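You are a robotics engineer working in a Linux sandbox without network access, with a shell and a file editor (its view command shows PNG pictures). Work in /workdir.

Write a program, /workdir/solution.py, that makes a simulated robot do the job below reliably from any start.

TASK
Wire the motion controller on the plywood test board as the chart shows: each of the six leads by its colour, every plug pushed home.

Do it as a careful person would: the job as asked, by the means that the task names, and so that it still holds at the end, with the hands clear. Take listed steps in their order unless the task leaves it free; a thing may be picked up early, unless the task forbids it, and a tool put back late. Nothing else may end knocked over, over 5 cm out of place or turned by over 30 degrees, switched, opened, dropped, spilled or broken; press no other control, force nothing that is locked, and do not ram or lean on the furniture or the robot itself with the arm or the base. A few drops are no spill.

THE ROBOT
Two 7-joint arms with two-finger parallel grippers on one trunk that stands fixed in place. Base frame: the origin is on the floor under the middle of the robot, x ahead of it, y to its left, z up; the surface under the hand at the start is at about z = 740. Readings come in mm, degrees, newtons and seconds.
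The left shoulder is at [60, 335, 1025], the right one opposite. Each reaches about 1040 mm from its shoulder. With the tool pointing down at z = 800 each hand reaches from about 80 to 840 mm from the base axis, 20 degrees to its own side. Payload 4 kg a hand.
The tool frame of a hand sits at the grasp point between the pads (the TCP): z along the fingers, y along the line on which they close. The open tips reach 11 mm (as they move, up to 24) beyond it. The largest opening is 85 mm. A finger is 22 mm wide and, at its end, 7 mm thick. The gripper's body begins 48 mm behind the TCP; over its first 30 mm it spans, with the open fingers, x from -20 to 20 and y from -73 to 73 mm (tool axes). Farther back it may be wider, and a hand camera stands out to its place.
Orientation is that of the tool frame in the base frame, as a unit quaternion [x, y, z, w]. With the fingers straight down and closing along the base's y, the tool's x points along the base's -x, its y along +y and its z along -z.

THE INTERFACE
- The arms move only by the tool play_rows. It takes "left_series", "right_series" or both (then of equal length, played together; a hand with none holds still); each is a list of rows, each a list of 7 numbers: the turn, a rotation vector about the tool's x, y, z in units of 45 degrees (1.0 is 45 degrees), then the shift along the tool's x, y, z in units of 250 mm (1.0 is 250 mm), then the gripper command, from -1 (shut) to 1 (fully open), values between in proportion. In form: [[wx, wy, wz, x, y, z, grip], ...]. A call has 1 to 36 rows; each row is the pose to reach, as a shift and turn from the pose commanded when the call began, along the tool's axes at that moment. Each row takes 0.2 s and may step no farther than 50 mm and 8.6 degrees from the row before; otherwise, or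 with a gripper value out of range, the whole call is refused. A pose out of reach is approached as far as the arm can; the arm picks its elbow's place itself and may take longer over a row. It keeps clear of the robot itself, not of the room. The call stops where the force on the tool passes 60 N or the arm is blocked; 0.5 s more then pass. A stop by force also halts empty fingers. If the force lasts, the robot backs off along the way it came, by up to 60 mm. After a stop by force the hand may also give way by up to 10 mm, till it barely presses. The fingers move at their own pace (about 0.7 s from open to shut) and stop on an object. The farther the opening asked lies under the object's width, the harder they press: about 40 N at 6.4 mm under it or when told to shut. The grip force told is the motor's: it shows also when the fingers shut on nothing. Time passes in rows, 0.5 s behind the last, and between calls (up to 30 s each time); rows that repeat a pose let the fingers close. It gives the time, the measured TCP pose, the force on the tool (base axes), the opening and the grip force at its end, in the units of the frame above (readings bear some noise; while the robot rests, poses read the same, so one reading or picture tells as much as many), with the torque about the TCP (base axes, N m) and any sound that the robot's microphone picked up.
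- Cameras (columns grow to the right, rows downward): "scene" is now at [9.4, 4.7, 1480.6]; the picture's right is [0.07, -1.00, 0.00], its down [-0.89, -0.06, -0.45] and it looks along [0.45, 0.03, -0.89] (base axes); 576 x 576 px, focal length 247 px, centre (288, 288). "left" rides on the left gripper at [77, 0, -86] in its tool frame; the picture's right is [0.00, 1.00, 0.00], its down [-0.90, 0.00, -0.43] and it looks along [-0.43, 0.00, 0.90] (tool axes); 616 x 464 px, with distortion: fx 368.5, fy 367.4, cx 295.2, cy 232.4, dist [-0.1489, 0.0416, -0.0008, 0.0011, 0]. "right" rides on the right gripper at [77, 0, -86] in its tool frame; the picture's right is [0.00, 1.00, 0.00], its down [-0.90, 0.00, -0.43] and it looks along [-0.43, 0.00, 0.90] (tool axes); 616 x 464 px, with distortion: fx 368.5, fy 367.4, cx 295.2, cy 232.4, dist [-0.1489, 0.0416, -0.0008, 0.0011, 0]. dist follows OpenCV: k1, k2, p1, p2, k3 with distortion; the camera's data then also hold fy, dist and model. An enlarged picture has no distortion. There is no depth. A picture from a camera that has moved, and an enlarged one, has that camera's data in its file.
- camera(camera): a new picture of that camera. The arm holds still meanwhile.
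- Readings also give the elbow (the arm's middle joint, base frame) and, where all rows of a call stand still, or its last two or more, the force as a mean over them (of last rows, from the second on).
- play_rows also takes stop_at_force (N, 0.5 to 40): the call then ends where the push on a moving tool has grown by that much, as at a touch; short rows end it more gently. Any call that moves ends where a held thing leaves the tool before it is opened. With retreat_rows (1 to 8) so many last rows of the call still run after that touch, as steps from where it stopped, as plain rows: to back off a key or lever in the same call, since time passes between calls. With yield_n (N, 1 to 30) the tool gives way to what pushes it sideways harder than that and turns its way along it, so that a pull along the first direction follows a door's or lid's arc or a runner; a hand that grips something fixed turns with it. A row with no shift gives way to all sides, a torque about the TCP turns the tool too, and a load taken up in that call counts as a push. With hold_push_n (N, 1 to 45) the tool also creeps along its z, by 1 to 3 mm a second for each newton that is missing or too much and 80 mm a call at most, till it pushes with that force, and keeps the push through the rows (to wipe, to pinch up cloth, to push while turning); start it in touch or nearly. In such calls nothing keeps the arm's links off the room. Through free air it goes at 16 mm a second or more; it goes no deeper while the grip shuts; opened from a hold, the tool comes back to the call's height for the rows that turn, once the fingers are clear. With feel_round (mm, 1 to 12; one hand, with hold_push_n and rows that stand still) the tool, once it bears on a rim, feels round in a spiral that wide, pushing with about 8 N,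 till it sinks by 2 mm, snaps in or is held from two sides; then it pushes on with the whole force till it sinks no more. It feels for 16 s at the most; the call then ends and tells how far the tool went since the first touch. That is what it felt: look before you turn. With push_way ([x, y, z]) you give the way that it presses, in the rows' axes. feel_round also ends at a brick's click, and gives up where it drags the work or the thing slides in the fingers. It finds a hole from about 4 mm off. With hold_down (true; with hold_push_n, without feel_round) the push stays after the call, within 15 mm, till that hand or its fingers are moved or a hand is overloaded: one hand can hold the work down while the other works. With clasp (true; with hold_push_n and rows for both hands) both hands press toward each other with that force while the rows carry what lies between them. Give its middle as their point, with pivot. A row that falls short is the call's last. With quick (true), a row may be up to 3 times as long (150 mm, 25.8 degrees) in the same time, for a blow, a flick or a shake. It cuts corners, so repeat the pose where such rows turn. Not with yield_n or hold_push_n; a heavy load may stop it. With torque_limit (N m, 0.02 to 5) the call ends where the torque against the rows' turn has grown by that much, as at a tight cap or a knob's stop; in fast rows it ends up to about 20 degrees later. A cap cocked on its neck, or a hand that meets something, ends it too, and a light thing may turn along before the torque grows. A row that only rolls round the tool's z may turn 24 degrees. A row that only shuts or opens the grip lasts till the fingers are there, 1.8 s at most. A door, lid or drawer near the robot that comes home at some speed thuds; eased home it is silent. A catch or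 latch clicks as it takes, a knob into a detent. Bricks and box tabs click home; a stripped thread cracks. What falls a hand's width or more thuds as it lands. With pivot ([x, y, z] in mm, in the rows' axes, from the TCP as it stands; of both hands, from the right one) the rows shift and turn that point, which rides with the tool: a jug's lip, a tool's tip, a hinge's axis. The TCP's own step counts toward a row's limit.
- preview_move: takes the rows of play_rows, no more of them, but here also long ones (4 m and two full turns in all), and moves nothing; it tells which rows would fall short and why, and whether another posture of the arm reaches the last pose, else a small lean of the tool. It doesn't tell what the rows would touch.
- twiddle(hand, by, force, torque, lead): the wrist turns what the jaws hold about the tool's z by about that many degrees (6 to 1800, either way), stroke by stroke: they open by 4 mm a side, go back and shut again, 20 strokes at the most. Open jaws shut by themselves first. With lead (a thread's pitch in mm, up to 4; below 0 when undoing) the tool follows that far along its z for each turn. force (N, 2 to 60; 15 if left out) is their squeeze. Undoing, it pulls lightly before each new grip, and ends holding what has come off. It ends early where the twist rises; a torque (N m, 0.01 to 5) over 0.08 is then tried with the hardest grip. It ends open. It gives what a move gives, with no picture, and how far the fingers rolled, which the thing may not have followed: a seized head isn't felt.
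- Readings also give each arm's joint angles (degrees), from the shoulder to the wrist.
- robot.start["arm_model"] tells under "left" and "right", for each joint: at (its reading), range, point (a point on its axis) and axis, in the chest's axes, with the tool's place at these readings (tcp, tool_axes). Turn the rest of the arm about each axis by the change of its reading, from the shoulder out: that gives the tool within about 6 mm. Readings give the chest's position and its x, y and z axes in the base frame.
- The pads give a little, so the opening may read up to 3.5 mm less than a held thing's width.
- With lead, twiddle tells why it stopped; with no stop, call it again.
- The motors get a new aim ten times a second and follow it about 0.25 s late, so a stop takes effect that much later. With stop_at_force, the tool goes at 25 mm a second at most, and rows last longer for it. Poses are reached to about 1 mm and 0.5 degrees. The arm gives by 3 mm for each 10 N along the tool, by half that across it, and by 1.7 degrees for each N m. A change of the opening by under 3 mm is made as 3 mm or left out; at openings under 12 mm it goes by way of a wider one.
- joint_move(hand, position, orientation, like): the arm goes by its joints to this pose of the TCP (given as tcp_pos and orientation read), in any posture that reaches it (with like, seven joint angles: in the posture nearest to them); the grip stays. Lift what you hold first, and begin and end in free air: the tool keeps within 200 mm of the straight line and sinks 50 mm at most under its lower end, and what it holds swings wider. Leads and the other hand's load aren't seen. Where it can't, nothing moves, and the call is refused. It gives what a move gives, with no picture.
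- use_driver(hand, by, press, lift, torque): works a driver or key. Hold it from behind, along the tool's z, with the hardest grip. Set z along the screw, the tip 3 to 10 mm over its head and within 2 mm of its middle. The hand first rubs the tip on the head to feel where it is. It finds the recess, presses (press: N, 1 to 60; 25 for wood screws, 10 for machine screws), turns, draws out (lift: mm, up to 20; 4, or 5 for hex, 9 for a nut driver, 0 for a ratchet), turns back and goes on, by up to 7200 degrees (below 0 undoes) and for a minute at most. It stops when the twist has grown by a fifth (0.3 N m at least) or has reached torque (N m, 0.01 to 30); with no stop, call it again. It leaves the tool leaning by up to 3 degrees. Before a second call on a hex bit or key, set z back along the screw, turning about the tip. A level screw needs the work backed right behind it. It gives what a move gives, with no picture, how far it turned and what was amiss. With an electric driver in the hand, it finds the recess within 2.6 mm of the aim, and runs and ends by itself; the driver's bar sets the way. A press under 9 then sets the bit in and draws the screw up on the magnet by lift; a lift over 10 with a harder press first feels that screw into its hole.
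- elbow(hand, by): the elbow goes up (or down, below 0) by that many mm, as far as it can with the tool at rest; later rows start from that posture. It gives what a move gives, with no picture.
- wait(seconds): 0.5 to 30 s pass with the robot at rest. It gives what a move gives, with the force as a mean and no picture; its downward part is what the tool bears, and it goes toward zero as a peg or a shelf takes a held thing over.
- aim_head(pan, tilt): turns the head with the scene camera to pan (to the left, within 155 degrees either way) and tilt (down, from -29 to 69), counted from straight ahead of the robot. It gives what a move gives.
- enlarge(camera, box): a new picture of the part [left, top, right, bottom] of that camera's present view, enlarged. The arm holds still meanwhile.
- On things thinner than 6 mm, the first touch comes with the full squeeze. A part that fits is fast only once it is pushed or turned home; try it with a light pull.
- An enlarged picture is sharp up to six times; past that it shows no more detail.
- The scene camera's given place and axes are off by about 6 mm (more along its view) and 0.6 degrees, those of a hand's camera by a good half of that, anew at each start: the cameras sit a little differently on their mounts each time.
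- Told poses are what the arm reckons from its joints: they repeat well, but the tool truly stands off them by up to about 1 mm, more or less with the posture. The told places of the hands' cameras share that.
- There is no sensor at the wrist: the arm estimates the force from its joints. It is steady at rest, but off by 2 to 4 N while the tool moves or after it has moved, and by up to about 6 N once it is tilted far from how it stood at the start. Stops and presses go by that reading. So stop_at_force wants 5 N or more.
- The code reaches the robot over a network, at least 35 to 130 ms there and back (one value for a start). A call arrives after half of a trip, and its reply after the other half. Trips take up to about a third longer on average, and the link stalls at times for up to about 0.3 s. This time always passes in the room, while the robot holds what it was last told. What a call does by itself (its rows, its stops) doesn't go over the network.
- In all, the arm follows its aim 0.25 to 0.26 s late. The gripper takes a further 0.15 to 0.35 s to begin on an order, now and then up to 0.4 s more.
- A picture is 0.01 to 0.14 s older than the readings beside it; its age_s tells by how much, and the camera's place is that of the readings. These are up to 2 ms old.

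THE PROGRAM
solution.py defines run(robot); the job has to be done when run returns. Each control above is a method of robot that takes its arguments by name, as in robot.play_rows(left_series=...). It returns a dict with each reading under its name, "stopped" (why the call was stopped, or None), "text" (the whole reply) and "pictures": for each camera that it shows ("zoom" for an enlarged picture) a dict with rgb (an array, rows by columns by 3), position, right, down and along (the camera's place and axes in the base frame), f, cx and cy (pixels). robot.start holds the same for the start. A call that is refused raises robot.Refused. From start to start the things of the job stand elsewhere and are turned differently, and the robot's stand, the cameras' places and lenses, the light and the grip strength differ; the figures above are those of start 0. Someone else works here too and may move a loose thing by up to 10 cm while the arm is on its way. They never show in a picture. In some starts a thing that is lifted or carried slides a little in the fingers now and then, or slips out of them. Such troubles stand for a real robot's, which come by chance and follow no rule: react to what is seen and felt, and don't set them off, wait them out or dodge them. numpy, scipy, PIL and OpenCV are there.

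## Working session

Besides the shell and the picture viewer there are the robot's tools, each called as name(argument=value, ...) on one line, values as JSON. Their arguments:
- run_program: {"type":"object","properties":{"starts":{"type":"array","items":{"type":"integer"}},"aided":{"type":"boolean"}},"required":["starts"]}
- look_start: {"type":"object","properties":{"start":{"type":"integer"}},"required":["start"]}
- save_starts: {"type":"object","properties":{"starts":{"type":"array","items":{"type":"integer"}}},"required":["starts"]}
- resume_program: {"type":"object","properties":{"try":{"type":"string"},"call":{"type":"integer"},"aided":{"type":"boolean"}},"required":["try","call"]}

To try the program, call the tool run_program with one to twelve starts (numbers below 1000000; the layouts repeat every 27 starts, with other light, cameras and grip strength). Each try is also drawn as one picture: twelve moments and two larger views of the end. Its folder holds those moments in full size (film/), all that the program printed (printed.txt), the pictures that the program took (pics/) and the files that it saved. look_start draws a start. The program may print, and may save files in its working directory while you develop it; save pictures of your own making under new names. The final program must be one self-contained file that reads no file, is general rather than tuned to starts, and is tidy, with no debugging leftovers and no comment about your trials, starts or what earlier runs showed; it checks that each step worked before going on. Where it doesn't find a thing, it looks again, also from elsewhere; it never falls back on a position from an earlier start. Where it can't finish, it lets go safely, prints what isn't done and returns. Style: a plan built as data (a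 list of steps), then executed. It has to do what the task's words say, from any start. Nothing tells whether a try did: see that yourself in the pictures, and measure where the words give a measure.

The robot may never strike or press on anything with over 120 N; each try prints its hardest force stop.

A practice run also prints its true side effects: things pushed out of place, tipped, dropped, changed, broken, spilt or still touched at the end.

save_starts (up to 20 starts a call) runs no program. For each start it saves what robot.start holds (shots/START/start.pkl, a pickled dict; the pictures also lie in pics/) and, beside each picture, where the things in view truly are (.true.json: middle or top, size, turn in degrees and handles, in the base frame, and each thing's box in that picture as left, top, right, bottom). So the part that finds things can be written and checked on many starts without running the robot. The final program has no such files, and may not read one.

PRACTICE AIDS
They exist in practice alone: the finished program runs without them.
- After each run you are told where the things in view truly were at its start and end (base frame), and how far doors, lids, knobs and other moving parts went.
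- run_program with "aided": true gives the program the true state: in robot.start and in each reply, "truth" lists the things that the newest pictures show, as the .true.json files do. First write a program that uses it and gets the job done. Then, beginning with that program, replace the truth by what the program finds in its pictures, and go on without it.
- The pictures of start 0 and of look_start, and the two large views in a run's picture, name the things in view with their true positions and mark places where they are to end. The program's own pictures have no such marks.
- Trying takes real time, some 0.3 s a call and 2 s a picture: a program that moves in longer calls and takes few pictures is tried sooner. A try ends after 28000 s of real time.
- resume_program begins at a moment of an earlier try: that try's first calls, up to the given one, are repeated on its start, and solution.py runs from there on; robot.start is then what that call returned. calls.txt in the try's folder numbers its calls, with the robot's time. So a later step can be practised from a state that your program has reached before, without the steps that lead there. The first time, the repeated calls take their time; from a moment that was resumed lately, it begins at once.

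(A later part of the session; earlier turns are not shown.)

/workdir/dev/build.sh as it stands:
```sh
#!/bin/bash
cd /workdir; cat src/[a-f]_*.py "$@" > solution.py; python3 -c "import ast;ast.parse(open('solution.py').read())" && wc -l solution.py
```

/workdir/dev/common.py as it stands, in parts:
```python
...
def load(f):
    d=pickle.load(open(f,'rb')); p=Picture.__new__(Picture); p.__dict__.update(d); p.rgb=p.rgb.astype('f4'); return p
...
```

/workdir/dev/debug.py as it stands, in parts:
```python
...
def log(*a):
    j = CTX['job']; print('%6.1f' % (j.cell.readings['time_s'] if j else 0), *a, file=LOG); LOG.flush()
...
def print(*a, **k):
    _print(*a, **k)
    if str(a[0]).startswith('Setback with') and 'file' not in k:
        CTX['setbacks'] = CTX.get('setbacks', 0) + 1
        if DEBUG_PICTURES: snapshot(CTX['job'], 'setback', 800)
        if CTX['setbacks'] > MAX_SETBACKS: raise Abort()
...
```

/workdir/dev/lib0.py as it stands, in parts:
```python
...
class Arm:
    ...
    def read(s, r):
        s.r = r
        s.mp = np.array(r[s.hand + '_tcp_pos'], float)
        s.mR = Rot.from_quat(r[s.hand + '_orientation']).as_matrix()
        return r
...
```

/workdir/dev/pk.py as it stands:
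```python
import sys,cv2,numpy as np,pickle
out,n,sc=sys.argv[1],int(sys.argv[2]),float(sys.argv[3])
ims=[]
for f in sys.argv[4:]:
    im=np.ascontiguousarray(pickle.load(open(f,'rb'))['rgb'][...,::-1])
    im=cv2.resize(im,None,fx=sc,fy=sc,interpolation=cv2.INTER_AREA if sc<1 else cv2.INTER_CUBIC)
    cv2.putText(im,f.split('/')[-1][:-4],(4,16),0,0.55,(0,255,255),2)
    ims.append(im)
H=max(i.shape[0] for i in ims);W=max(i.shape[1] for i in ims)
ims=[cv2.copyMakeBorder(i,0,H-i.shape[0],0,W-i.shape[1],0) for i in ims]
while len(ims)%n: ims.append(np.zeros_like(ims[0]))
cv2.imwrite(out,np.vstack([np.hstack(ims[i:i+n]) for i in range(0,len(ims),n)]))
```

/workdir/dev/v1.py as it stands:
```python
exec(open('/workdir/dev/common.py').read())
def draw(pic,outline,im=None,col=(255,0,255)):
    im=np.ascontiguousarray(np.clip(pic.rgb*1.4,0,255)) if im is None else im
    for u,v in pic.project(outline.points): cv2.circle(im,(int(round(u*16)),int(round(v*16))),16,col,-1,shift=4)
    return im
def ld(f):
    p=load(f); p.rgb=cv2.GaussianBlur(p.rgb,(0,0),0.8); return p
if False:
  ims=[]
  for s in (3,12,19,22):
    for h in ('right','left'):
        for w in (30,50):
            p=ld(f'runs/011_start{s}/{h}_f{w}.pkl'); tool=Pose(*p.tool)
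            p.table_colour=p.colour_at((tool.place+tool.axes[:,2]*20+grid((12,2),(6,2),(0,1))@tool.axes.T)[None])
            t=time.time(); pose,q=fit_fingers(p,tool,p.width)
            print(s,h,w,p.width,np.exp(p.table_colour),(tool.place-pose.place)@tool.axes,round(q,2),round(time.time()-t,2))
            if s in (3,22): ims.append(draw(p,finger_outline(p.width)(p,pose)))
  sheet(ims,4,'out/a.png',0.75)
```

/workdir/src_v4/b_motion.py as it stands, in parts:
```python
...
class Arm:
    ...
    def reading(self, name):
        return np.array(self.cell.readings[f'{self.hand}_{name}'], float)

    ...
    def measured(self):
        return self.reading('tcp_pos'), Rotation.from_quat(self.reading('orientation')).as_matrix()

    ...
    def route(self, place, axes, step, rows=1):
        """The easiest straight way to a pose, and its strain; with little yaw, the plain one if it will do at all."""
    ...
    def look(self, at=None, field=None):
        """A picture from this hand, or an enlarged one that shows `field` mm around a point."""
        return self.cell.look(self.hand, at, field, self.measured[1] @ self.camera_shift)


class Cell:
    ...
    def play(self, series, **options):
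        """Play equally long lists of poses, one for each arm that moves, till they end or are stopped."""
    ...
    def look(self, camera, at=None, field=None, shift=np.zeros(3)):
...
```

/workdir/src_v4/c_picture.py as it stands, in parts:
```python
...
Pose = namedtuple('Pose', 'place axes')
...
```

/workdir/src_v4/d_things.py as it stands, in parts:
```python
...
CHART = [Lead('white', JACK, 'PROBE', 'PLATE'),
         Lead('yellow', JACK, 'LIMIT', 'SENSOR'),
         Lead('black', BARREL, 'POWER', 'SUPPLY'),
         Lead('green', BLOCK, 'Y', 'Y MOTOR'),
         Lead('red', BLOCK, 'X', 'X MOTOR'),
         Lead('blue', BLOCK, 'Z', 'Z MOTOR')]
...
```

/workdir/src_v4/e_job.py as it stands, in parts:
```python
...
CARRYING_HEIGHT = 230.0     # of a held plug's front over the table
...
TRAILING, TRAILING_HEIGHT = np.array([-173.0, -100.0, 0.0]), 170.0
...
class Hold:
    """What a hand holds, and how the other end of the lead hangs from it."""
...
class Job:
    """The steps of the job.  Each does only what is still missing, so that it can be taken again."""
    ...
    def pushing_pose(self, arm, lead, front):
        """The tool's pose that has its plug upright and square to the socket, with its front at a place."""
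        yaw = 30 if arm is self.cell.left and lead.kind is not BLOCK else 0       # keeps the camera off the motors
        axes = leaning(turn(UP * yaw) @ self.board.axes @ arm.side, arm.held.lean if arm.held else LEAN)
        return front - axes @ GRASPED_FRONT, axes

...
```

View /workdir/out/a.png

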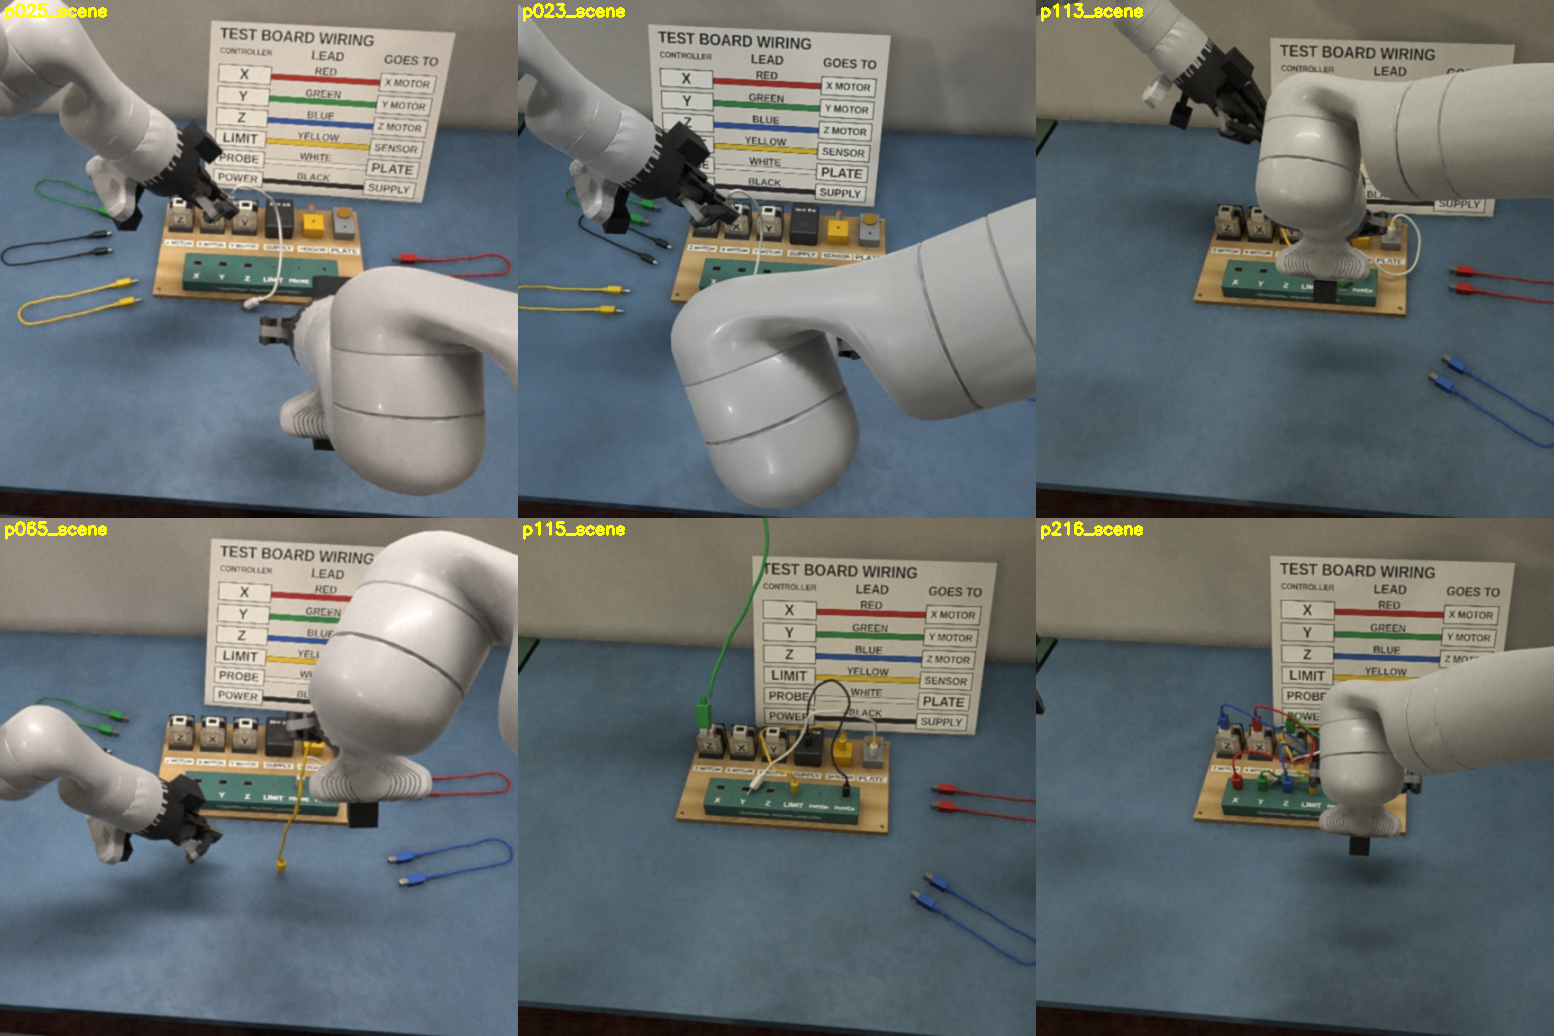

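```bash
cd /workdir && for s in 22 9 20 4 6; do echo "=== $s"; grep -n -m2 -B9 "SETBACK" runs/018_start$s/log.txt | grep -v "moved px" | cut -c1-260 | sed "s/  */ /g" | head -24; done
```

```text
=== 22
181- 615.0 > best_grasp left green
182- 615.0 spot_plugs pic108 -> [[0.68704236 <[742.2 375.8 748.5] z[ 38. -43. 0.] x[43. 38. -0.]>] [0.6850431 <[722. 357.7 748.5] z[ 29. -50. 0.] x[50. 29. -0.]>]]
183- 617.3 > best_grasp left green
184- 617.3 spot_plugs pic109 -> [[0.9700873 <[742.2 374.3 748.5] z[ 38. -43. 0.] x[43. 38. -0.]>] [0.957066 <[722. 354.7 748.5] z[ 29. -50. 0.] x[50. 29. -0.]>]]
185- 619.8 > best_grasp left green
186- 619.8 spot_plugs pic110 -> [[0.8229378 <[722. 356.2 748.5] z[ 29. -50. 0.] x[50. 29. -0.]>] [0.77834415 <[742.2 374.3 748.5] z[ 38. -43. 0.] x[43. 38. -0.]>]]
187- 622.2 > best_grasp left green
188- 622.2 spot_plugs pic111 -> [[0.9760128 <[722. 354.7 748.5] z[ 29. -50. 0.] x[50. 29. -0.]>] [0.97290087 <[742.2 374.3 748.5] z[ 38. -43. 0.] x[43. 38. -0.]>]]
189- 626.4 ! play_rows {'stop_at_force': 8} ["stopped in row 5 (left hand): the force on the tool changed by as much as was asked; the commanded pose now lies on the row's line, as far along as th"]
190: 626.4 SETBACK in pick_up the fingers met something over the green plug | l [717 367 778] w22.1 F[-2 0 0] q[-14 66 -31 53 31 68 44] | r [480 -290 1060] w85.1 F[-2 0 1] q[10 16 7 86 -2 79 87]
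--
263- 861.2 > withdraw right
264- 861.2 SNAP parked pic158
265- 861.2 spot_plugs pic159 -> []
266- 861.2 spot_plugs pic160 -> [[0.6038121 <[ 707. -107.6 748.5] z[-18. 54. 0.] x[-54. -18. 0.]>]]
267- 861.2 spot_plugs pic161 -> []
268- 861.2 spot_plugs pic162 -> []
269- 861.2 spot_plugs pic163 -> []
270- 861.2 spot_plugs pic164 -> []
271- 861.2 spot_plugs pic165 -> [[0.6109691 <[ 707. -107.6 748.5] z[-18. 54. 0.] x[-54. -18. 0.]>] [0.60390633 <[ 685. -111.7 748.5] z[-29. 50. 0.] x[-50. -29. 0.]>]]
272: 861.2 SETBACK in find_lead the red lead is not to be seen | l [481 419 1060] w30.0 F[-1 1 0] q[-20 17 -11 84 3 80 -81] | r [480 -290 1060] w85.1 F[1 0 2] q[11 15 8 86 -2 79 87]
=== 9
113- 366.4 > pick_up black
114- 366.4 > find_lead black
115- 366.4 > withdraw left
116- 366.4 > withdraw right
117- 366.4 SNAP parked pic59
118- 366.4 spot_plugs pic60 -> [[0.90181077 <[595.5 430.4 747.4] z[-46. -34. 0.] x[ 34. -46. 0.]>] [0.8799876 <[623. 409.1 747.4] z[-18. -54. 0.] x[ 54. -18. 0.]>]]
119- 376.5 > best_grasp left black
120- 376.5 spot_plugs pic61 -> [[0.93177253 <[603.5 406.1 747.4] z[-18. -54. 0.] x[ 54. -18. 0.]>] [0.92763793 <[576. 428.9 747.4] z[-46. -34. 0.] x[ 34. -46. 0.]>]]
121- 380.8 ! play_rows {'stop_at_force': 8} ["stopped in row 5 (left hand): the force on the tool changed by as much as was asked; the commanded pose now lies on the row's line, as far along as th"]
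122: 380.8 SETBACK in pick_up the fingers met something over the black plug | l [609 418 776] w20.1 F[-1 0 0] q[-30 57 -39 81 40 56 86] | r [480 -290 1060] w85.1 F[1 0 0] q[10 16 7 86 -2 79 86]
--
177- 560.0 > withdraw right
178- 560.0 SNAP parked pic92
179- 560.0 spot_plugs pic93 -> [[0.6421711 <[740. 389.2 748.4] z[ 29. -50. 0.] x[50. 29. -0.]>] [0.6131448 <[757.2 401.3 748.4] z[ 38. -43. 0.] x[43. 38. -0.]>]]
180- 560.0 spot_plugs pic94 -> []
181- 560.0 spot_plugs pic95 -> []
182- 560.0 spot_plugs pic96 -> [[0.6390049 <[740. 389.2 748.4] z[ 29. -50. 0.] x[50. 29. -0.]>] [0.6095921 <[757.2 401.3 748.4] z[ 38. -43. 0.] x[43. 38. -0.]>]]
183- 560.0 spot_plugs pic97 -> []
184- 560.0 spot_plugs pic98 -> [[0.64285886 <[740. 389.2 748.4] z[ 29. -50. 0.] x[50. 29. -0.]>] [0.63017523 <[757.2 401.3 748.4] z[ 38. -43. 0.] x[43. 38. -0.]>]]
185- 560.0 spot_plugs pic99 -> []
186: 560.0 SETBACK in find_lead the green lead is not to be seen | l [480 420 1060] w30.0 F[-2 0 -1] q[-19 17 -9 84 3 80 -80] | r [480 -290 1060] w85.1 F[0 -1 0] q[11 16 7 86 -2 79 87]
=== 20
138- 474.2 spot_hanging [77, 78] q 1.00 d [ 2.2 -6.1 -10.9] tilt [ 0.4 -2.5] 3 yaw 96
139- 479.2 fit_plug [79, 80] q 0.83 d [0.5 3.3 1.7] tilt [-0.6 -3.1] 3 yaw 96
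140- 481.8 > take_for_pushing left black
141- 484.6 < take_for_pushing None | l [410 38 810] w12.0 F[1 0 1] q[-14 48 -47 127 -30 -3 -82] | r [398 -21 1101] w12.7 F[0 -2 -1] q[36 25 -48 86 55 94 98]
142- 484.6 > carry_to_station black
143- 497.6 > plug_in black left
144- 497.6 > aim left black
145- 499.4 fit_socket [pic83] [669.4 1.1 787.8] d [5.1 6.6 0. ] q 0.12
146: 499.4 SETBACK in aim the socket SUPPLY is not clear to see | l [658 6 873] w12.0 F[1 -1 2] q[3 48 -27 84 -9 25 -130] | r [478 -105 940] w12.7 F[-1 -2 0] q[12 22 -40 120 72 41 75]
147- 499.4 SNAP setback pic84
148- 499.4 > gather black
149- 502.2 > carry_to_station black
150- 505.2 > pick_up black
151- 505.2 < pick_up None | l [495 89 1000] w12.0 F[-1 1 2] q[-18 18 -40 110 -22 31 -120] | r [315 -21 1000] w12.7 F[0 -3 -2] q[33 16 -52 116 54 64 66]
152- 505.2 > carry_to_station black
153- 512.5 > plug_in black left
154- 512.5 > aim left black
155- 514.2 fit_socket [pic85] [668.5 2.1 787.8] d [4.1 7.5 0. ] q 0.12
156: 514.2 SETBACK in aim the socket SUPPLY is not clear to see | l [658 6 874] w12.0 F[0 0 2] q[3 48 -27 84 -8 25 -130] | r [479 -105 940] w12.7 F[-1 -1 2] q[11 22 -41 120 73 42 75]
=== 4
218- 701.1 > find_lead red
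219- 701.1 > withdraw left
220- 701.1 > withdraw right
221- 701.1 SNAP parked pic121
222- 701.1 spot_plugs pic122 -> []
223- 701.1 spot_plugs pic123 -> [[0.873462 <[ 605.5 -143.6 747.4] z[18. 54. 0.] x[-54. 18. 0.]>] [0.7882178 <[ 573.1 -143.1 747.4] z[-6. 57. 0.] x[-57. -6. 0.]>]]
224- 708.3 > best_grasp right red
225- 708.3 spot_plugs pic124 -> [[0.905272 <[ 608.5 -143.6 747.4] z[18. 54. 0.] x[-54. 18. 0.]>] [0.8347101 <[ 574.6 -143.1 747.4] z[-6. 57. 0.] x[-57. -6. 0.]>]]
226- 711.7 ! play_rows {'stop_at_force': 8} ["stopped in row 5 (right hand): the force on the tool changed by as much as was asked; the commanded pose now lies on the row's line, as far along as t"]
227: 711.7 SETBACK in pick_up the fingers met something over the red plug | l [481 420 1060] w30.0 F[0 -3 0] q[-19 17 -9 84 3 80 -80] | r [577 -152 777] w22.0 F[0 0 0] q[20 49 2 85 -2 46 81]
=== 6
319-1049.2 INHAND aimed right blue pic183 w 14.8 true centre off (plug axes) [3.5 0.6 2.6] lean 35 yaw 90.0 tilt 16
320-1066.7 ! play_rows {'hold_push_n': 20.0, 'feel_round': 5} ['the right tool went since the first touch: [-2.9, -2.0, -1.2]']
321-1066.7 > unplug right
322-1071.9 > aim right blue
323-1073.7 fit_socket [pic184] [562.7 45.6 781.3] d [ 1.1 1.5 -0. ] q 1.00
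324-1075.7 fit_socket [pic184 pic185] [562.8 45.6 781.3] d [ 0.1 -0. -0.1] q 1.00
325-1077.9 INHAND aimed right blue pic186 w 15.1 true centre off (plug axes) [2.7 0.6 1.9] lean 35 yaw 91.0 tilt 22
326-1095.1 ! play_rows {'hold_push_n': 20.0, 'feel_round': 5} ['the right tool went since the first touch: [-1.0, -6.4, -0.7]']
327-1095.1 > unplug right
328:1100.3 SETBACK in plug_in the blue plug does not go into Z | l [480 420 1060] w30.0 F[0 0 1] q[-19 17 -9 84 3 79 -80] | r [554 41 865] w14.8 F[0 -2 -2] q[29 46 -35 96 81 51 70]
```

```bash
cd /workdir && python3 dev/pk.py out/a.png 3 0.85 runs/018_start22/p111_left.pkl runs/018_start22/p160_scene.pkl runs/018_start9/p061_left.pkl runs/018_start9/p093_scene.pkl runs/018_start4/p124_right.pkl runs/018_start20/p083_left.pkl; sed -n 300,335p runs/018_start6/log.txt | cut -c1-250 | sed "s/  */ /g"
```

```text
1002.8 > plug_in blue left
1002.8 > aim left blue
1004.5 fit_socket [pic175] [669.6 167.3 811.3] d [-1.8 -1.9 0. ] q 1.00
1006.6 fit_socket [pic175 pic176] [669.6 167.2 811.2] d [-0.1 -0.1 -0.1] q 1.00
1009.0 INHAND aimed left blue pic177 w 13.9 true centre off (plug axes) [ 4. 0.4 -0.7] lean 35 yaw -90.0 tilt 1
1012.6 ! play_rows {'hold_push_n': 20.0, 'feel_round': 5} ['the left tool went since the first touch: [0.3, 0.6, -9.5]', 'heard: snap', 'stopped in row 3 (left hand): it sank and bears again, or is held from two sides; the commanded pose is now
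1015.7 < plug_in None | l [671 252 938] w30.0 F[-1 -2 1] q[-7 50 6 59 -40 82 -69] | r [486 69 939] w14.8 F[0 0 0] q[29 41 -48 95 74 64 74]
1015.7 > carry_to_controller blue
1015.7 > withdraw left
1023.6 > plug_in blue right
1023.6 > aim right blue
1025.8 fit_socket [pic178] [562.7 45.6 781.3] d [ 1.1 1.5 -0. ] q 1.00
1029.7 fit_socket [pic178 pic179] [562.8 45.6 781.3] d [ 0.1 0. -0. ] q 0.81
1033.6 INHAND aimed right blue pic180 w 14.8 true centre off (plug axes) [3.9 0.4 3.4] lean 35 yaw 90.0 tilt 12
1040.0 ! play_rows {'hold_push_n': 20.0, 'feel_round': 5} ['the right tool went since the first touch: [-3.2, -2.8, -3.1]', 'stopped in row 3 (right hand): it sank and bears again, or is held from two sides; the commanded pose is now the measur
1040.0 > unplug right
1043.2 > aim right blue
1045.0 fit_socket [pic181] [562.2 45.4 781.3] d [ 0.6 1.3 -0. ] q 1.00
1047.0 fit_socket [pic181 pic182] [560.6 45.9 782.7] d [-1.6 0.5 1.4] q 0.81
1049.2 INHAND aimed right blue pic183 w 14.8 true centre off (plug axes) [3.5 0.6 2.6] lean 35 yaw 90.0 tilt 16
1066.7 ! play_rows {'hold_push_n': 20.0, 'feel_round': 5} ['the right tool went since the first touch: [-2.9, -2.0, -1.2]']
1066.7 > unplug right
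1071.9 > aim right blue
1073.7 fit_socket [pic184] [562.7 45.6 781.3] d [ 1.1 1.5 -0. ] q 1.00
1075.7 fit_socket [pic184 pic185] [562.8 45.6 781.3] d [ 0.1 -0. -0.1] q 1.00
1077.9 INHAND aimed right blue pic186 w 15.1 true centre off (plug axes) [2.7 0.6 1.9] lean 35 yaw 91.0 tilt 22
1095.1 ! play_rows {'hold_push_n': 20.0, 'feel_round': 5} ['the right tool went since the first touch: [-1.0, -6.4, -0.7]']
1095.1 > unplug right
1100.3 SETBACK in plug_in the blue plug does not go into Z | l [480 420 1060] w30.0 F[0 0 1] q[-19 17 -9 84 3 79 -80] | r [554 41 865] w14.8 F[0 -2 -2] q[29 46 -35 96 81 51 70]
1100.3 SNAP setback pic187
1100.3 > gather blue
1100.3 > withdraw left
1100.3 > take_out left blue
1113.8 > take_for_pushing left blue
1115.4 INHAND taken left blue pic188 w 13.9 true centre off (plug axes) [2.9 0.1 0.2] lean 35 yaw -90.0 tilt 1
1115.4 < take_for_pushing None | l [670 181 842] w13.9 F[-4 0 4] q[-11 57 -18 66 -23 61 -77] | r [485 70 939] w14.8 F[-1 -1 -1] q[33 38 -40 94 69 60 76]
```

View /workdir/out/a.png

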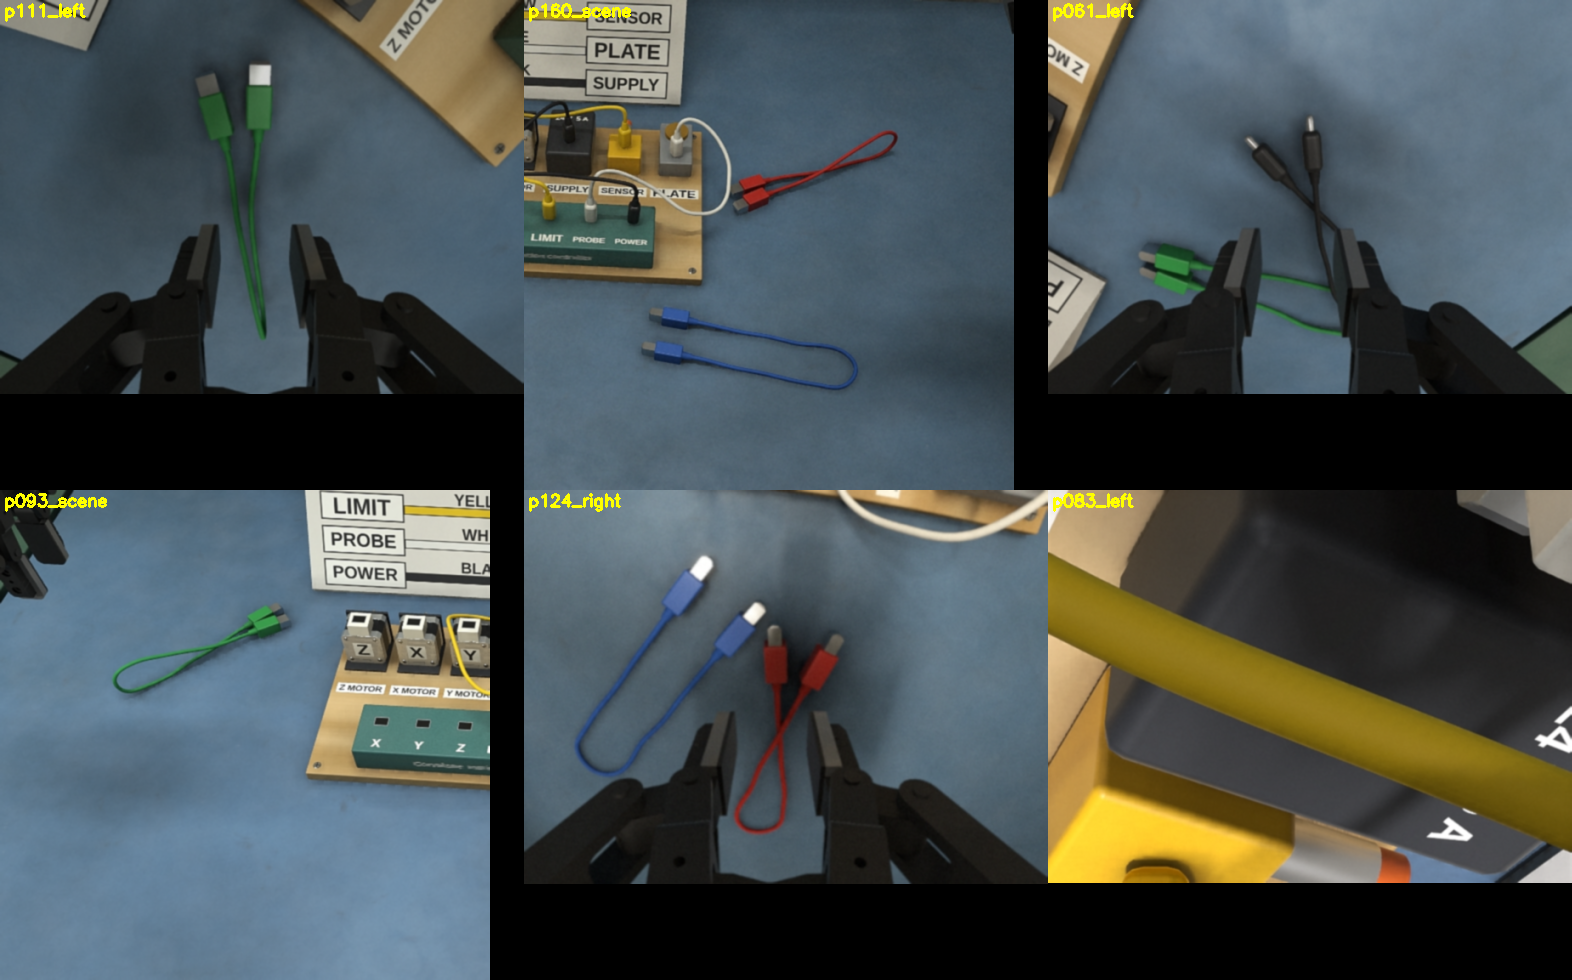

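```bash
cd /workdir && cat > dev/st.py <<'E'
import sys,re,glob,numpy as np
for d in sorted(glob.glob(f'runs/{sys.argv[1]}_start*')):
    out=[];taken={}
    for l in open(d+'/log.txt'):
        m=re.search(r'INHAND (\w+) (\w+) (\w+) pic(\d+) w ([\d.]+) true centre off \(plug axes\) \[(.*?)\] lean (\d+) yaw (\S+) tilt (\S+)',l)
        if m:
            v=np.array(m[6].split(),float)
            if m[1]=='taken': taken[m[2]]=v
            else:
                dv=v-taken.get(m[2],v)
                out.append(f'{m[3][:2]}{m[2][0].upper()}({v[0]:.0f},{v[2]:.0f},t{m[9]}'+(f',slid{np.linalg.norm(dv):.0f}' if np.linalg.norm(dv)>2 else '')+')')
        elif 'feel_round' in l: out.append('ok' if 'snap' in l else 'NO')
        elif 'pivot' in l: out.append('rock'+('+' if 'snap' in l else ''))
        elif '> unbend' in l: out.append('UNBEND')
        elif 'SETBACK' in l: out.append('[SB]')
        elif '> put_down' in l: out.append('PUTDOWN')
    print(d[5:],' '.join(out).replace(') ok',')'))
E
python3 dev/st.py 018; grep -h "spot_hanging" runs/018*/log.txt | awk '{for(i=1;i<=NF;i++) if($i=="q") print $(i+1)}' | sort -n | head -12 | tr '\n' ' '; echo; grep -h " fit_plug" runs/018*/log.txt | awk '{for(i=1;i<=NF;i++) if($i=="q") print $(i+1)}' | sort -n | head -12| tr '\n' ' '; echo; for d in runs/018*; do echo $d $(grep -c "> reach_for" $d/log.txt) $(grep -c spot_hanging $d/log.txt) $(grep -c " fit_plug" $d/log.txt) $(grep -c "moved px" $d/log.txt) $(grep -c "joint_move" $d/log.txt); done
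```

```text
018_start13 whL(0,0,t1) whR(-1,0,t1) yeL(-0,1,t0) yeR(3,-1,t1) NO rock+ ok NO rock+ [SB] [SB] grL(1,-1,t2) grR(1,-2,t1) NO rock+ reL(2,1,t0) reR(2,-0,t1) blL(2,0,t1) blR(1,-0,t3) NO rock+ [SB] whL(3,0,t0) whR(-0,-2,t2) NO rock+
018_start19 [SB] [SB] whL(-0,1,t4) NO rock+ whR(-1,0,t2) [SB] [SB] yeL(2,1,t0) yeR(-1,1,t1,slid3) NO rock+ ok ok grL(1,-0,t0) grR(-1,-1,t2) NO rock+ reL(1,-1,t0) reR(-0,-3,t1) blL(-0,-1,t0) blR(-0,-0,t0)
018_start20 whL(1,1,t1,slid3) NO rock+ whR(2,-1,t0) yeL(1,1,t1,slid2) NO rock+ yeR(3,2,t0) [SB] [SB] [SB] [SB] [SB]
018_start22 whL(1,2,t1) whR(3,1,t1) yeL(1,1,t1) yeR(4,1,t2) NO rock+ blL(1,-1,t0) blR(2,-2,t0,slid3) NO rock+ [SB] grL(2,-1,t1) grR(3,1,t1) [SB] [SB] [SB] [SB]
018_start4 whL(-1,-2,t1) whR(-2,2,t1) yeL(5,-2,t4) NO rock+ yeR(-1,2,t1) ok ok grL(2,-2,t0) grR(0,-1,t0) NO rock+ [SB] reL(2,-3,t0) reR(0,2,t1) blL(1,-2,t0) blR(-0,1,t1) NO rock+
018_start5 whL(2,-0,t1) NO rock+ whR(2,-2,t0) yeL(1,0,t0) yeR(0,0,t1) ok ok grL(1,0,t0) grR(3,-2,t1) reL(-1,0,t1) reR(3,-3,t1) blL(1,-0,t1) blR(1,-1,t0)
018_start6 whL(3,-0,t2) NO rock+ whR(2,2,t1) yeL(2,0,t1) yeR(3,-1,t0) ok ok grL(3,-1,t1) grR(3,0,t1) reL(4,-2,t0) reR(2,-0,t1) blL(4,-1,t1) blR(4,3,t12,slid5) NO blR(4,3,t16,slid4) NO blR(3,2,t22,slid4) NO [SB] blL(2,-0,t0) NO rock+ blR(2,-1,t1)
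018_start7 whL(1,1,t2) whR(2,2,t2) yeL(-0,1,t2) yeR(2,2,t2) NO rock+ ok ok grL(0,-0,t1) grR(1,-0,t0) reL(-0,0,t0) reR(-0,0,t1) NO rock+ blL(-1,1,t2) NO rock+ blR(2,1,t1)
018_start8 [SB] [SB] whL(2,-0,t3) NO rock+ whR(2,-2,t2) NO rock+ yeL(2,-1,t2) yeR(1,1,t1) NO rock+ ok grL(2,-0,t5) NO rock+ grR(1,-0,t0) reL(1,-0,t0) NO rock+ reR(-1,1,t1) blL(2,-2,t2) blR(-0,1,t1)
018_start9 whL(-0,0,t1) whR(0,2,t1) yeL(1,-1,t1) NO rock+ yeR(2,0,t2) [SB] ok ok [SB] [SB] [SB] [SB]
0.70 0.75 0.80 0.81 0.83 0.84 0.84 0.87 0.87 0.87 0.87 0.88 
0.47 0.66 0.67 0.71 0.71 0.73 0.75 0.75 0.75 0.76 0.77 0.77 
runs/018_start13 14 16 15 32 0
runs/018_start19 14 15 14 26 0
runs/018_start20 6 6 6 10 0
runs/018_start22 8 11 9 26 0
runs/018_start4 12 12 12 25 0
runs/018_start5 12 12 12 24 0
runs/018_start6 13 13 13 25 0
runs/018_start7 12 13 13 33 0
runs/018_start8 13 13 13 29 0
runs/018_start9 6 7 6 8 0
```

```bash
cd /workdir && awk '$2>149 && $2<160' runs/018_start8/calls.txt; cat dev/r1.py; awk '$2>555 && $2<562' runs/018_start9/calls.txt; awk '$2>855 && $2<862' runs/018_start22/calls.txt;  awk '$2>480 && $2<500' runs/018_start20/calls.txt; grep -h "fit_board" runs/018_start{8,9,22,20}/log.txt | cut -c1-200
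```

```text
78 150.2 s play_rows
79 150.3 s enlarge
80 153.1 s play_rows
81 155.4 s play_rows
82 157.8 s play_rows
83 157.8 s enlarge
84 157.9 s enlarge
85 159.5 s play_rows
from PIL import Image
def run(robot):
    cell = Cell(robot)
    n = [0]
    def shots(tag):
        p = cell.right.measured[0]
        for cam in ('left', 'right'):
            Image.fromarray(np.asarray(robot.camera(camera=cam)['pictures'][cam]['rgb'], 'u1')).save(f'x_{tag}_{cam}.png')
        cell.overview = cell.look('scene')
        Image.fromarray(np.clip(cell.look('scene', p + [30, 0, 60], 400).rgb, 0, 255).astype('u1')).save(f'x_{tag}_scene.png')
        print(tag, [(a.hand, a.measured[0], a.width, a.reading('ft_force')) for a in cell.arms])
    for a in cell.arms: a.opening = 0
    shots('0')
    cell.left.grip(30)
    cell.left.move(cell.left.place - 120 * cell.left.axes[:, 2], step=20)
    shots('1')
    cell.right.grip(30)
    shots('2')
    for k in range(4):
        r = cell.right.move(cell.right.place - 30 * cell.right.axes[:, 2], step=20)
        print([l for l in r['text'].split('\n') if 'heard' in l])
        shots(str(3 + k))
312 558.3 s play_rows
313 560.0 s joint_move
314 560.1 s enlarge
315 560.3 s enlarge
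316 561.1 s enlarge
317 561.5 s enlarge
318 561.9 s enlarge
488 858.8 s play_rows
489 861.2 s joint_move
490 861.3 s enlarge
491 861.4 s enlarge
492 861.7 s enlarge
269 480.5 s play_rows
270 481.8 s play_rows
271 481.9 s enlarge
272 484.6 s play_rows
273 484.7 s enlarge
274 487.0 s play_rows
275 489.4 s play_rows
276 492.0 s play_rows
277 495.1 s play_rows
278 497.6 s play_rows
279 499.4 s play_rows
280 499.4 s enlarge
281 499.5 s enlarge
  47.5     fit_board [pic4] -> [<[560.3  75.2 781.8] z[ 0. -0. 57.] x[57.  0. -0.]> 0.92]
  47.7     fit_board [pic4] -> [<[561.  124.6 782.9] z[ 0.  0. 57.] x[57.  0. -0.]> 0.91]
  43.9     fit_board [pic4] -> [<[611.9 125.5 783. ] z[-0. -0. 57.] x[57. -0.  0.]> 0.97]
  43.9     fit_board [pic4] -> [<[560.7  27.7 781.8] z[-0. -0. 57.] x[57. -1.  0.]> 0.94]
```

```bash
cd /workdir && cat > dev/r2.py <<'E'
from PIL import Image
np.set_printoptions(precision=1, suppress=True)
def run(robot):
    job = Job(robot); cell = job.cell
    job.board = Pose(np.array([560.3, 75.2, 781.8]), np.eye(3))
    cell.overview = cell.look('scene')
    def shots(tag):
        p = (cell.right.measured[0] + cell.left.measured[0]) / 2
        Image.fromarray(np.clip(cell.look('scene', p + [0, 0, 40], 400).rgb, 0, 255).astype('u1')).save(f'x_{tag}_scene.png')
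        for cam in ('left', 'right'):
            Image.fromarray(np.asarray(robot.camera(camera=cam)['pictures'][cam]['rgb'], 'u1')).save(f'x_{tag}_{cam}.png')
        print(tag, [(a.hand, a.measured[0], a.width, a.reading('ft_force')) for a in cell.arms])
    for a in cell.arms:
        a.opening = 0; a.held = Hold(a.width, None, None, fit=True)
    lead = CHART[0]
    front = job.station + [90, 50, CARRYING_HEIGHT]
    goals = {cell.left: job.pushing_pose(cell.left, lead, front), cell.right: job.pushing_pose(cell.right, lead, front + TRAILING)}
    series = {arm: arm.route(*goal, 30, 10)[0] for arm, goal in goals.items()}
    shots('0')
    for k in range(0, 10, 2):
        r = cell.play({a: s[k:k + 2] for a, s in series.items()})
        print([l for l in r['text'].split('\n') if 'heard' in l or 'stopped' in l])
        shots(str(k + 2))
E
dev/build.sh dev/r2.py
```

```text
1422 solution.py
```

resume_program(try="018_start8", call=81, aided=true)

```text
start 8: the program ran to its end; ended at 165 s after 24 calls; force stops 0; side effects: cw probe plug out is still touched; picture: runs/019_start8/film.png
truly, at the start (base frame, mm): red lead middle [641.0, -314.0, 743.0]; red plug middle [592.0, -221.0, 747.0], turned -70.0 degrees; red plug middle [630.0, -209.0, 747.0], turned -63.0 degrees; green lead middle [737.0, 446.0, 743.0]; green plug middle [687.0, 354.0, 747.0], turned -102.0 degrees; green plug middle [725.0, 342.0, 747.0], turned -100.0 degrees; blue lead middle [421.0, -265.0, 743.0]; blue plug middle [428.0, -160.0, 747.0], turned -102.0 degrees; blue plug middle [467.0, -170.0, 747.0], turned -95.0 degrees; yellow lead middle [507.0, 452.0, 743.0]; yellow plug middle [488.0, 349.0, 746.0], turned -85.0 degrees; yellow plug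 middle [528.0, 349.0, 746.0], turned -75.0 degrees; white lead middle [758.0, -248.0, 743.0]; white plug middle [686.0, -171.0, 746.0], turned -57.0 degrees; white plug middle [720.0, -150.0, 746.0], turned -41.0 degrees; black lead middle [661.0, 397.0, 743.0]
truly, at the end (base frame, mm): red lead middle [641.0, -314.0, 743.0]; red plug middle [592.0, -221.0, 747.0], turned -70.0 degrees; red plug middle [630.0, -209.0, 747.0], turned -63.0 degrees; green lead middle [737.0, 446.0, 743.0]; green plug middle [687.0, 354.0, 747.0], turned -102.0 degrees; green plug middle [725.0, 342.0, 747.0], turned -100.0 degrees; blue lead middle [421.0, -265.0, 743.0]; blue plug middle [428.0, -160.0, 747.0], turned -102.0 degrees; blue plug middle [467.0, -170.0, 747.0], turned -95.0 degrees; yellow lead middle [507.0, 452.0, 743.0]; yellow plug middle [488.0, 349.0, 746.0], turned -85.0 degrees; yellow plug middle [528.0, 349.0, 746.0], turned -75.0 degrees; white lead middle [533.0, 90.0, 899.0]; white plug middle [502.0, 124.0, 752.0], turned 139.0 degrees; white plug middle [499.0, 126.0, 982.0], turned -60.0 degrees; black lead middle [661.0, 397.0, 743.0]
0 [('left', array([424.2, 211.2, 968.9]), 12.0, array([-2.2,  1. ,  0.5])), ('right', array([417. , -50.6, 970.1]), 12.8, array([-1.1, -0.9,  0.4]))]
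[]
2 [('left', array([431.5, 203.5, 972.1]), 12.0, array([-2.3,  1.9, -1.1])), ('right', array([407. , -42.9, 972.6]), 12.8, array([-1.8, -0.7,  0.7]))]
[]
4 [('left', array([447.6, 186.4, 979.8]), 12.0, array([-2.5,  0.3, -0.5])), ('right', array([382.8, -24.7, 979.2]), 13.2, array([-0.6, -1.5,  0.1]))]
[]
6 [('left', array([470.7, 161.9, 990.6]), 12.0, array([-1.3,  0.8, -0.3])), ('right', array([348.2,   0.1, 989.5]), 13.2, array([-1.6,  0.4, -0.3]))]
['heard: thud', 'stopped in row 2 (right hand): the held thing left the tool; the commanded pose is now the measured one']
8 [('left', array([487. , 144.5, 997.2]), 12.0, array([-2.6,  1.4, -1.2])), ('right', array([324.4,  17.6, 996.1]), 0.0, array([-0.7, -0.7,  0.5]))]
[]
10 [('left', array([494. , 136.2, 999.7]), 12.0, array([-2.8,  0. , -0.6])), ('right', array([ 313.6,   25.1, 1000.2]), 0.0, array([-0.4, -2. ,  0.2]))]
```

```bash
cd /workdir && python3 - <<'E'
from PIL import Image
ims=[Image.open(f'runs/019_start8/x_{t}_{c}.png').resize((460,380)) for c in ('scene','left','right') for t in (0,4,6)]
W=Image.new('RGB',(460*3,380*3))
for i,m in enumerate(ims): W.paste(m,(i%3*460,i//3*380))
W.save('out/a.png')
E
```

```text
(no output)
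```

View /workdir/out/a.png

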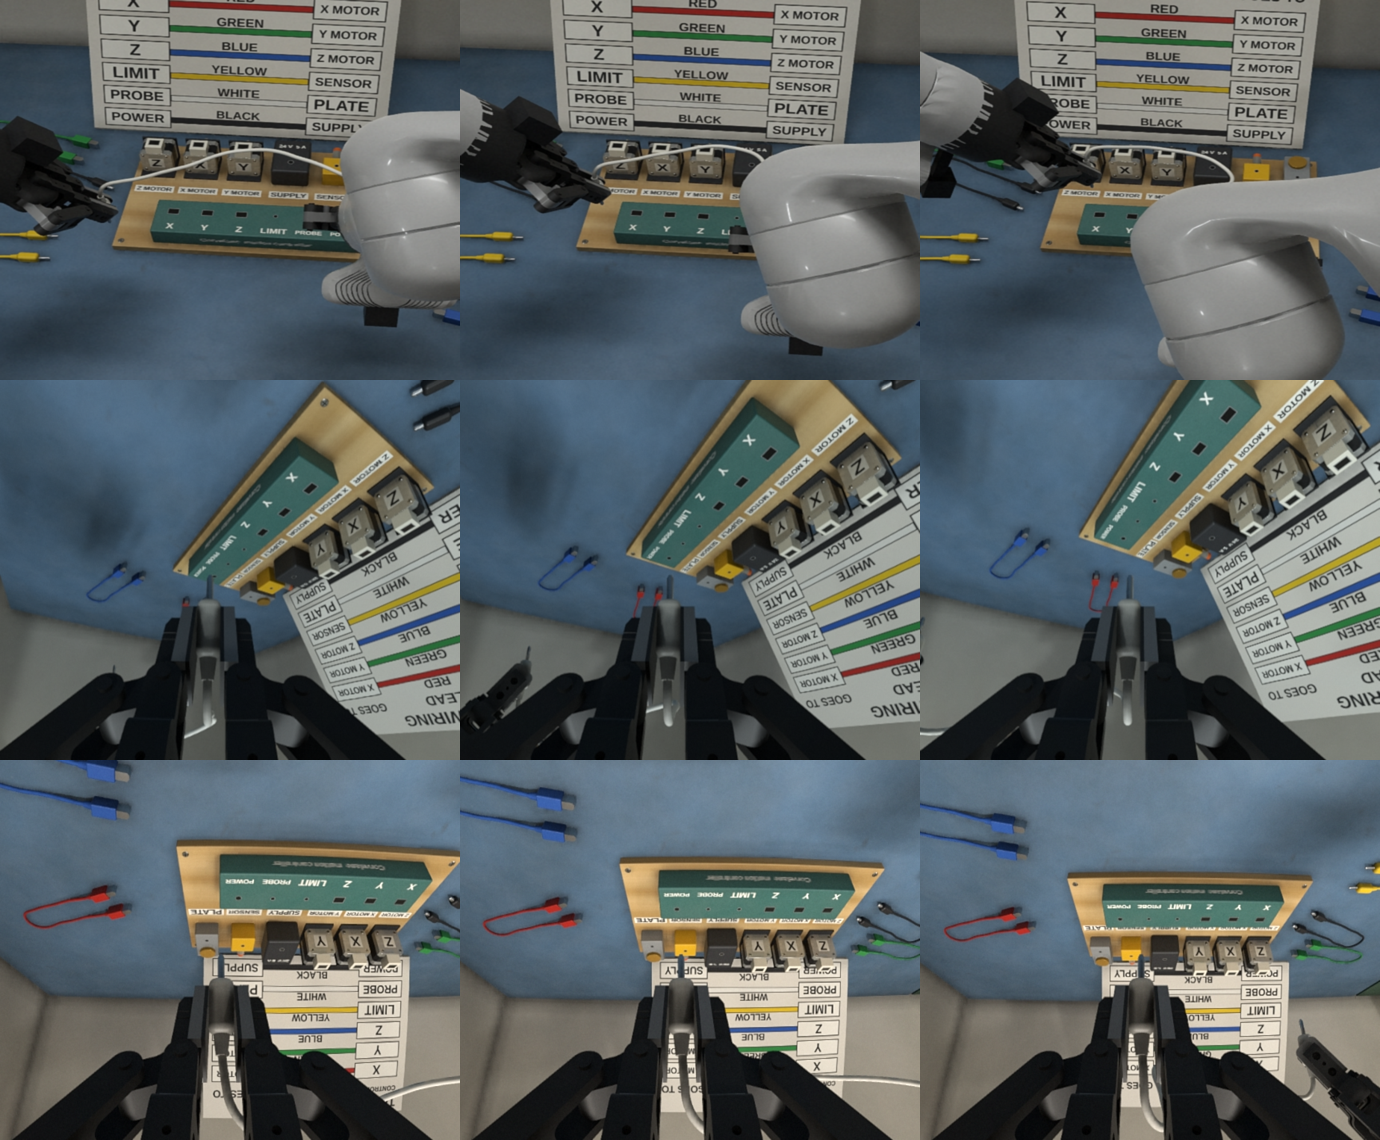

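```bash
cd /workdir && cat dev/common.py dev/y4.py; cat > dev/y5.py <<'E'
exec(open('/workdir/dev/common.py').read())
for f,col,hand in (('runs/018_start22/p111_left.pkl','green',[717,367,778]),('runs/018_start9/p061_left.pkl','black',[609,418,776]),('runs/018_start4/p124_right.pkl','red',[577,-152,777])):
    p=load(f); print(f,hand,[(t['name'],np.round(t['centre'],1),t.get('yaw')) for t in p.truth if 'plug' in t['name'] and np.linalg.norm(np.array(t['centre'])-hand)<70])
E
python3 dev/y5.py
```

```text
import pickle,glob,json,sys,time,os
for f in sorted(glob.glob('/workdir/src/[a-f]_*.py')): exec(compile(open(f).read(),f,'exec'))
np.set_printoptions(precision=2, suppress=True, linewidth=200)
def load(f):
    d=pickle.load(open(f,'rb')); p=Picture.__new__(Picture); p.__dict__.update(d); p.rgb=p.rgb.astype('f4'); return p
def truths(s): return json.load(open(f'/workdir/shots/{s%27}/pics/000_scene.true.json'))['things']
def sheet(ims,n,out,sc=1):
    ims=[cv2.resize(np.clip(i,0,255).astype('u1'),None,fx=sc,fy=sc,interpolation=cv2.INTER_AREA) for i in ims]
    ims=[i if i.ndim==3 else np.dstack([i]*3) for i in ims]
    H=max(i.shape[0] for i in ims);W=max(i.shape[1] for i in ims)
    ims=[cv2.copyMakeBorder(i,0,H-i.shape[0],0,W-i.shape[1],0) for i in ims]
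    while len(ims)%n: ims.append(np.zeros_like(ims[0]))
    cv2.imwrite(out,np.vstack([np.hstack(ims[i:i+n]) for i in range(0,len(ims),n)])[...,::-1])
exec(open('dev/v1.py').read())
ims=[]
for f in sys.argv[2:]:
    p=load(f); lead=[l for l in CHART if l.colour==sys.argv[1]][0]
    like=p.likeness(lead.colour); im=np.ascontiguousarray(np.clip(p.rgb*1.5,0,255))
    for s,q in spot_plugs(p,lead,740,lambda pts: p.project(pts)[...,1] < (p.project(p.tool[0]+p.tool[1]@[11,0,FINGER_TIP])[1]-2 if hasattr(p,"tool") else 1e9)):
        draw(p,plug_outline(lead.kind)(p,q),im); cv2.putText(im,'%.2f'%s,tuple(int(v)+12 for v in p.project(q.place)),0,0.6,(255,255,0),2)
    ims+= [im, like*255]
sheet(ims,4,'out/a.png',0.72)
runs/018_start22/p111_left.pkl [717, 367, 778] [('green plug', array([719., 362., 747.]), -147.0), ('green plug', array([738., 381., 748.]), -132.0)]
runs/018_start9/p061_left.pkl [609, 418, 776] []
runs/018_start4/p124_right.pkl [577, -152, 777] [('red plug', array([ 576., -151.,  749.]), -82.0), ('red plug', array([ 606., -153.,  747.]), 27.0), ('blue plug', array([ 550., -136.,  747.]), -116.0)]
```

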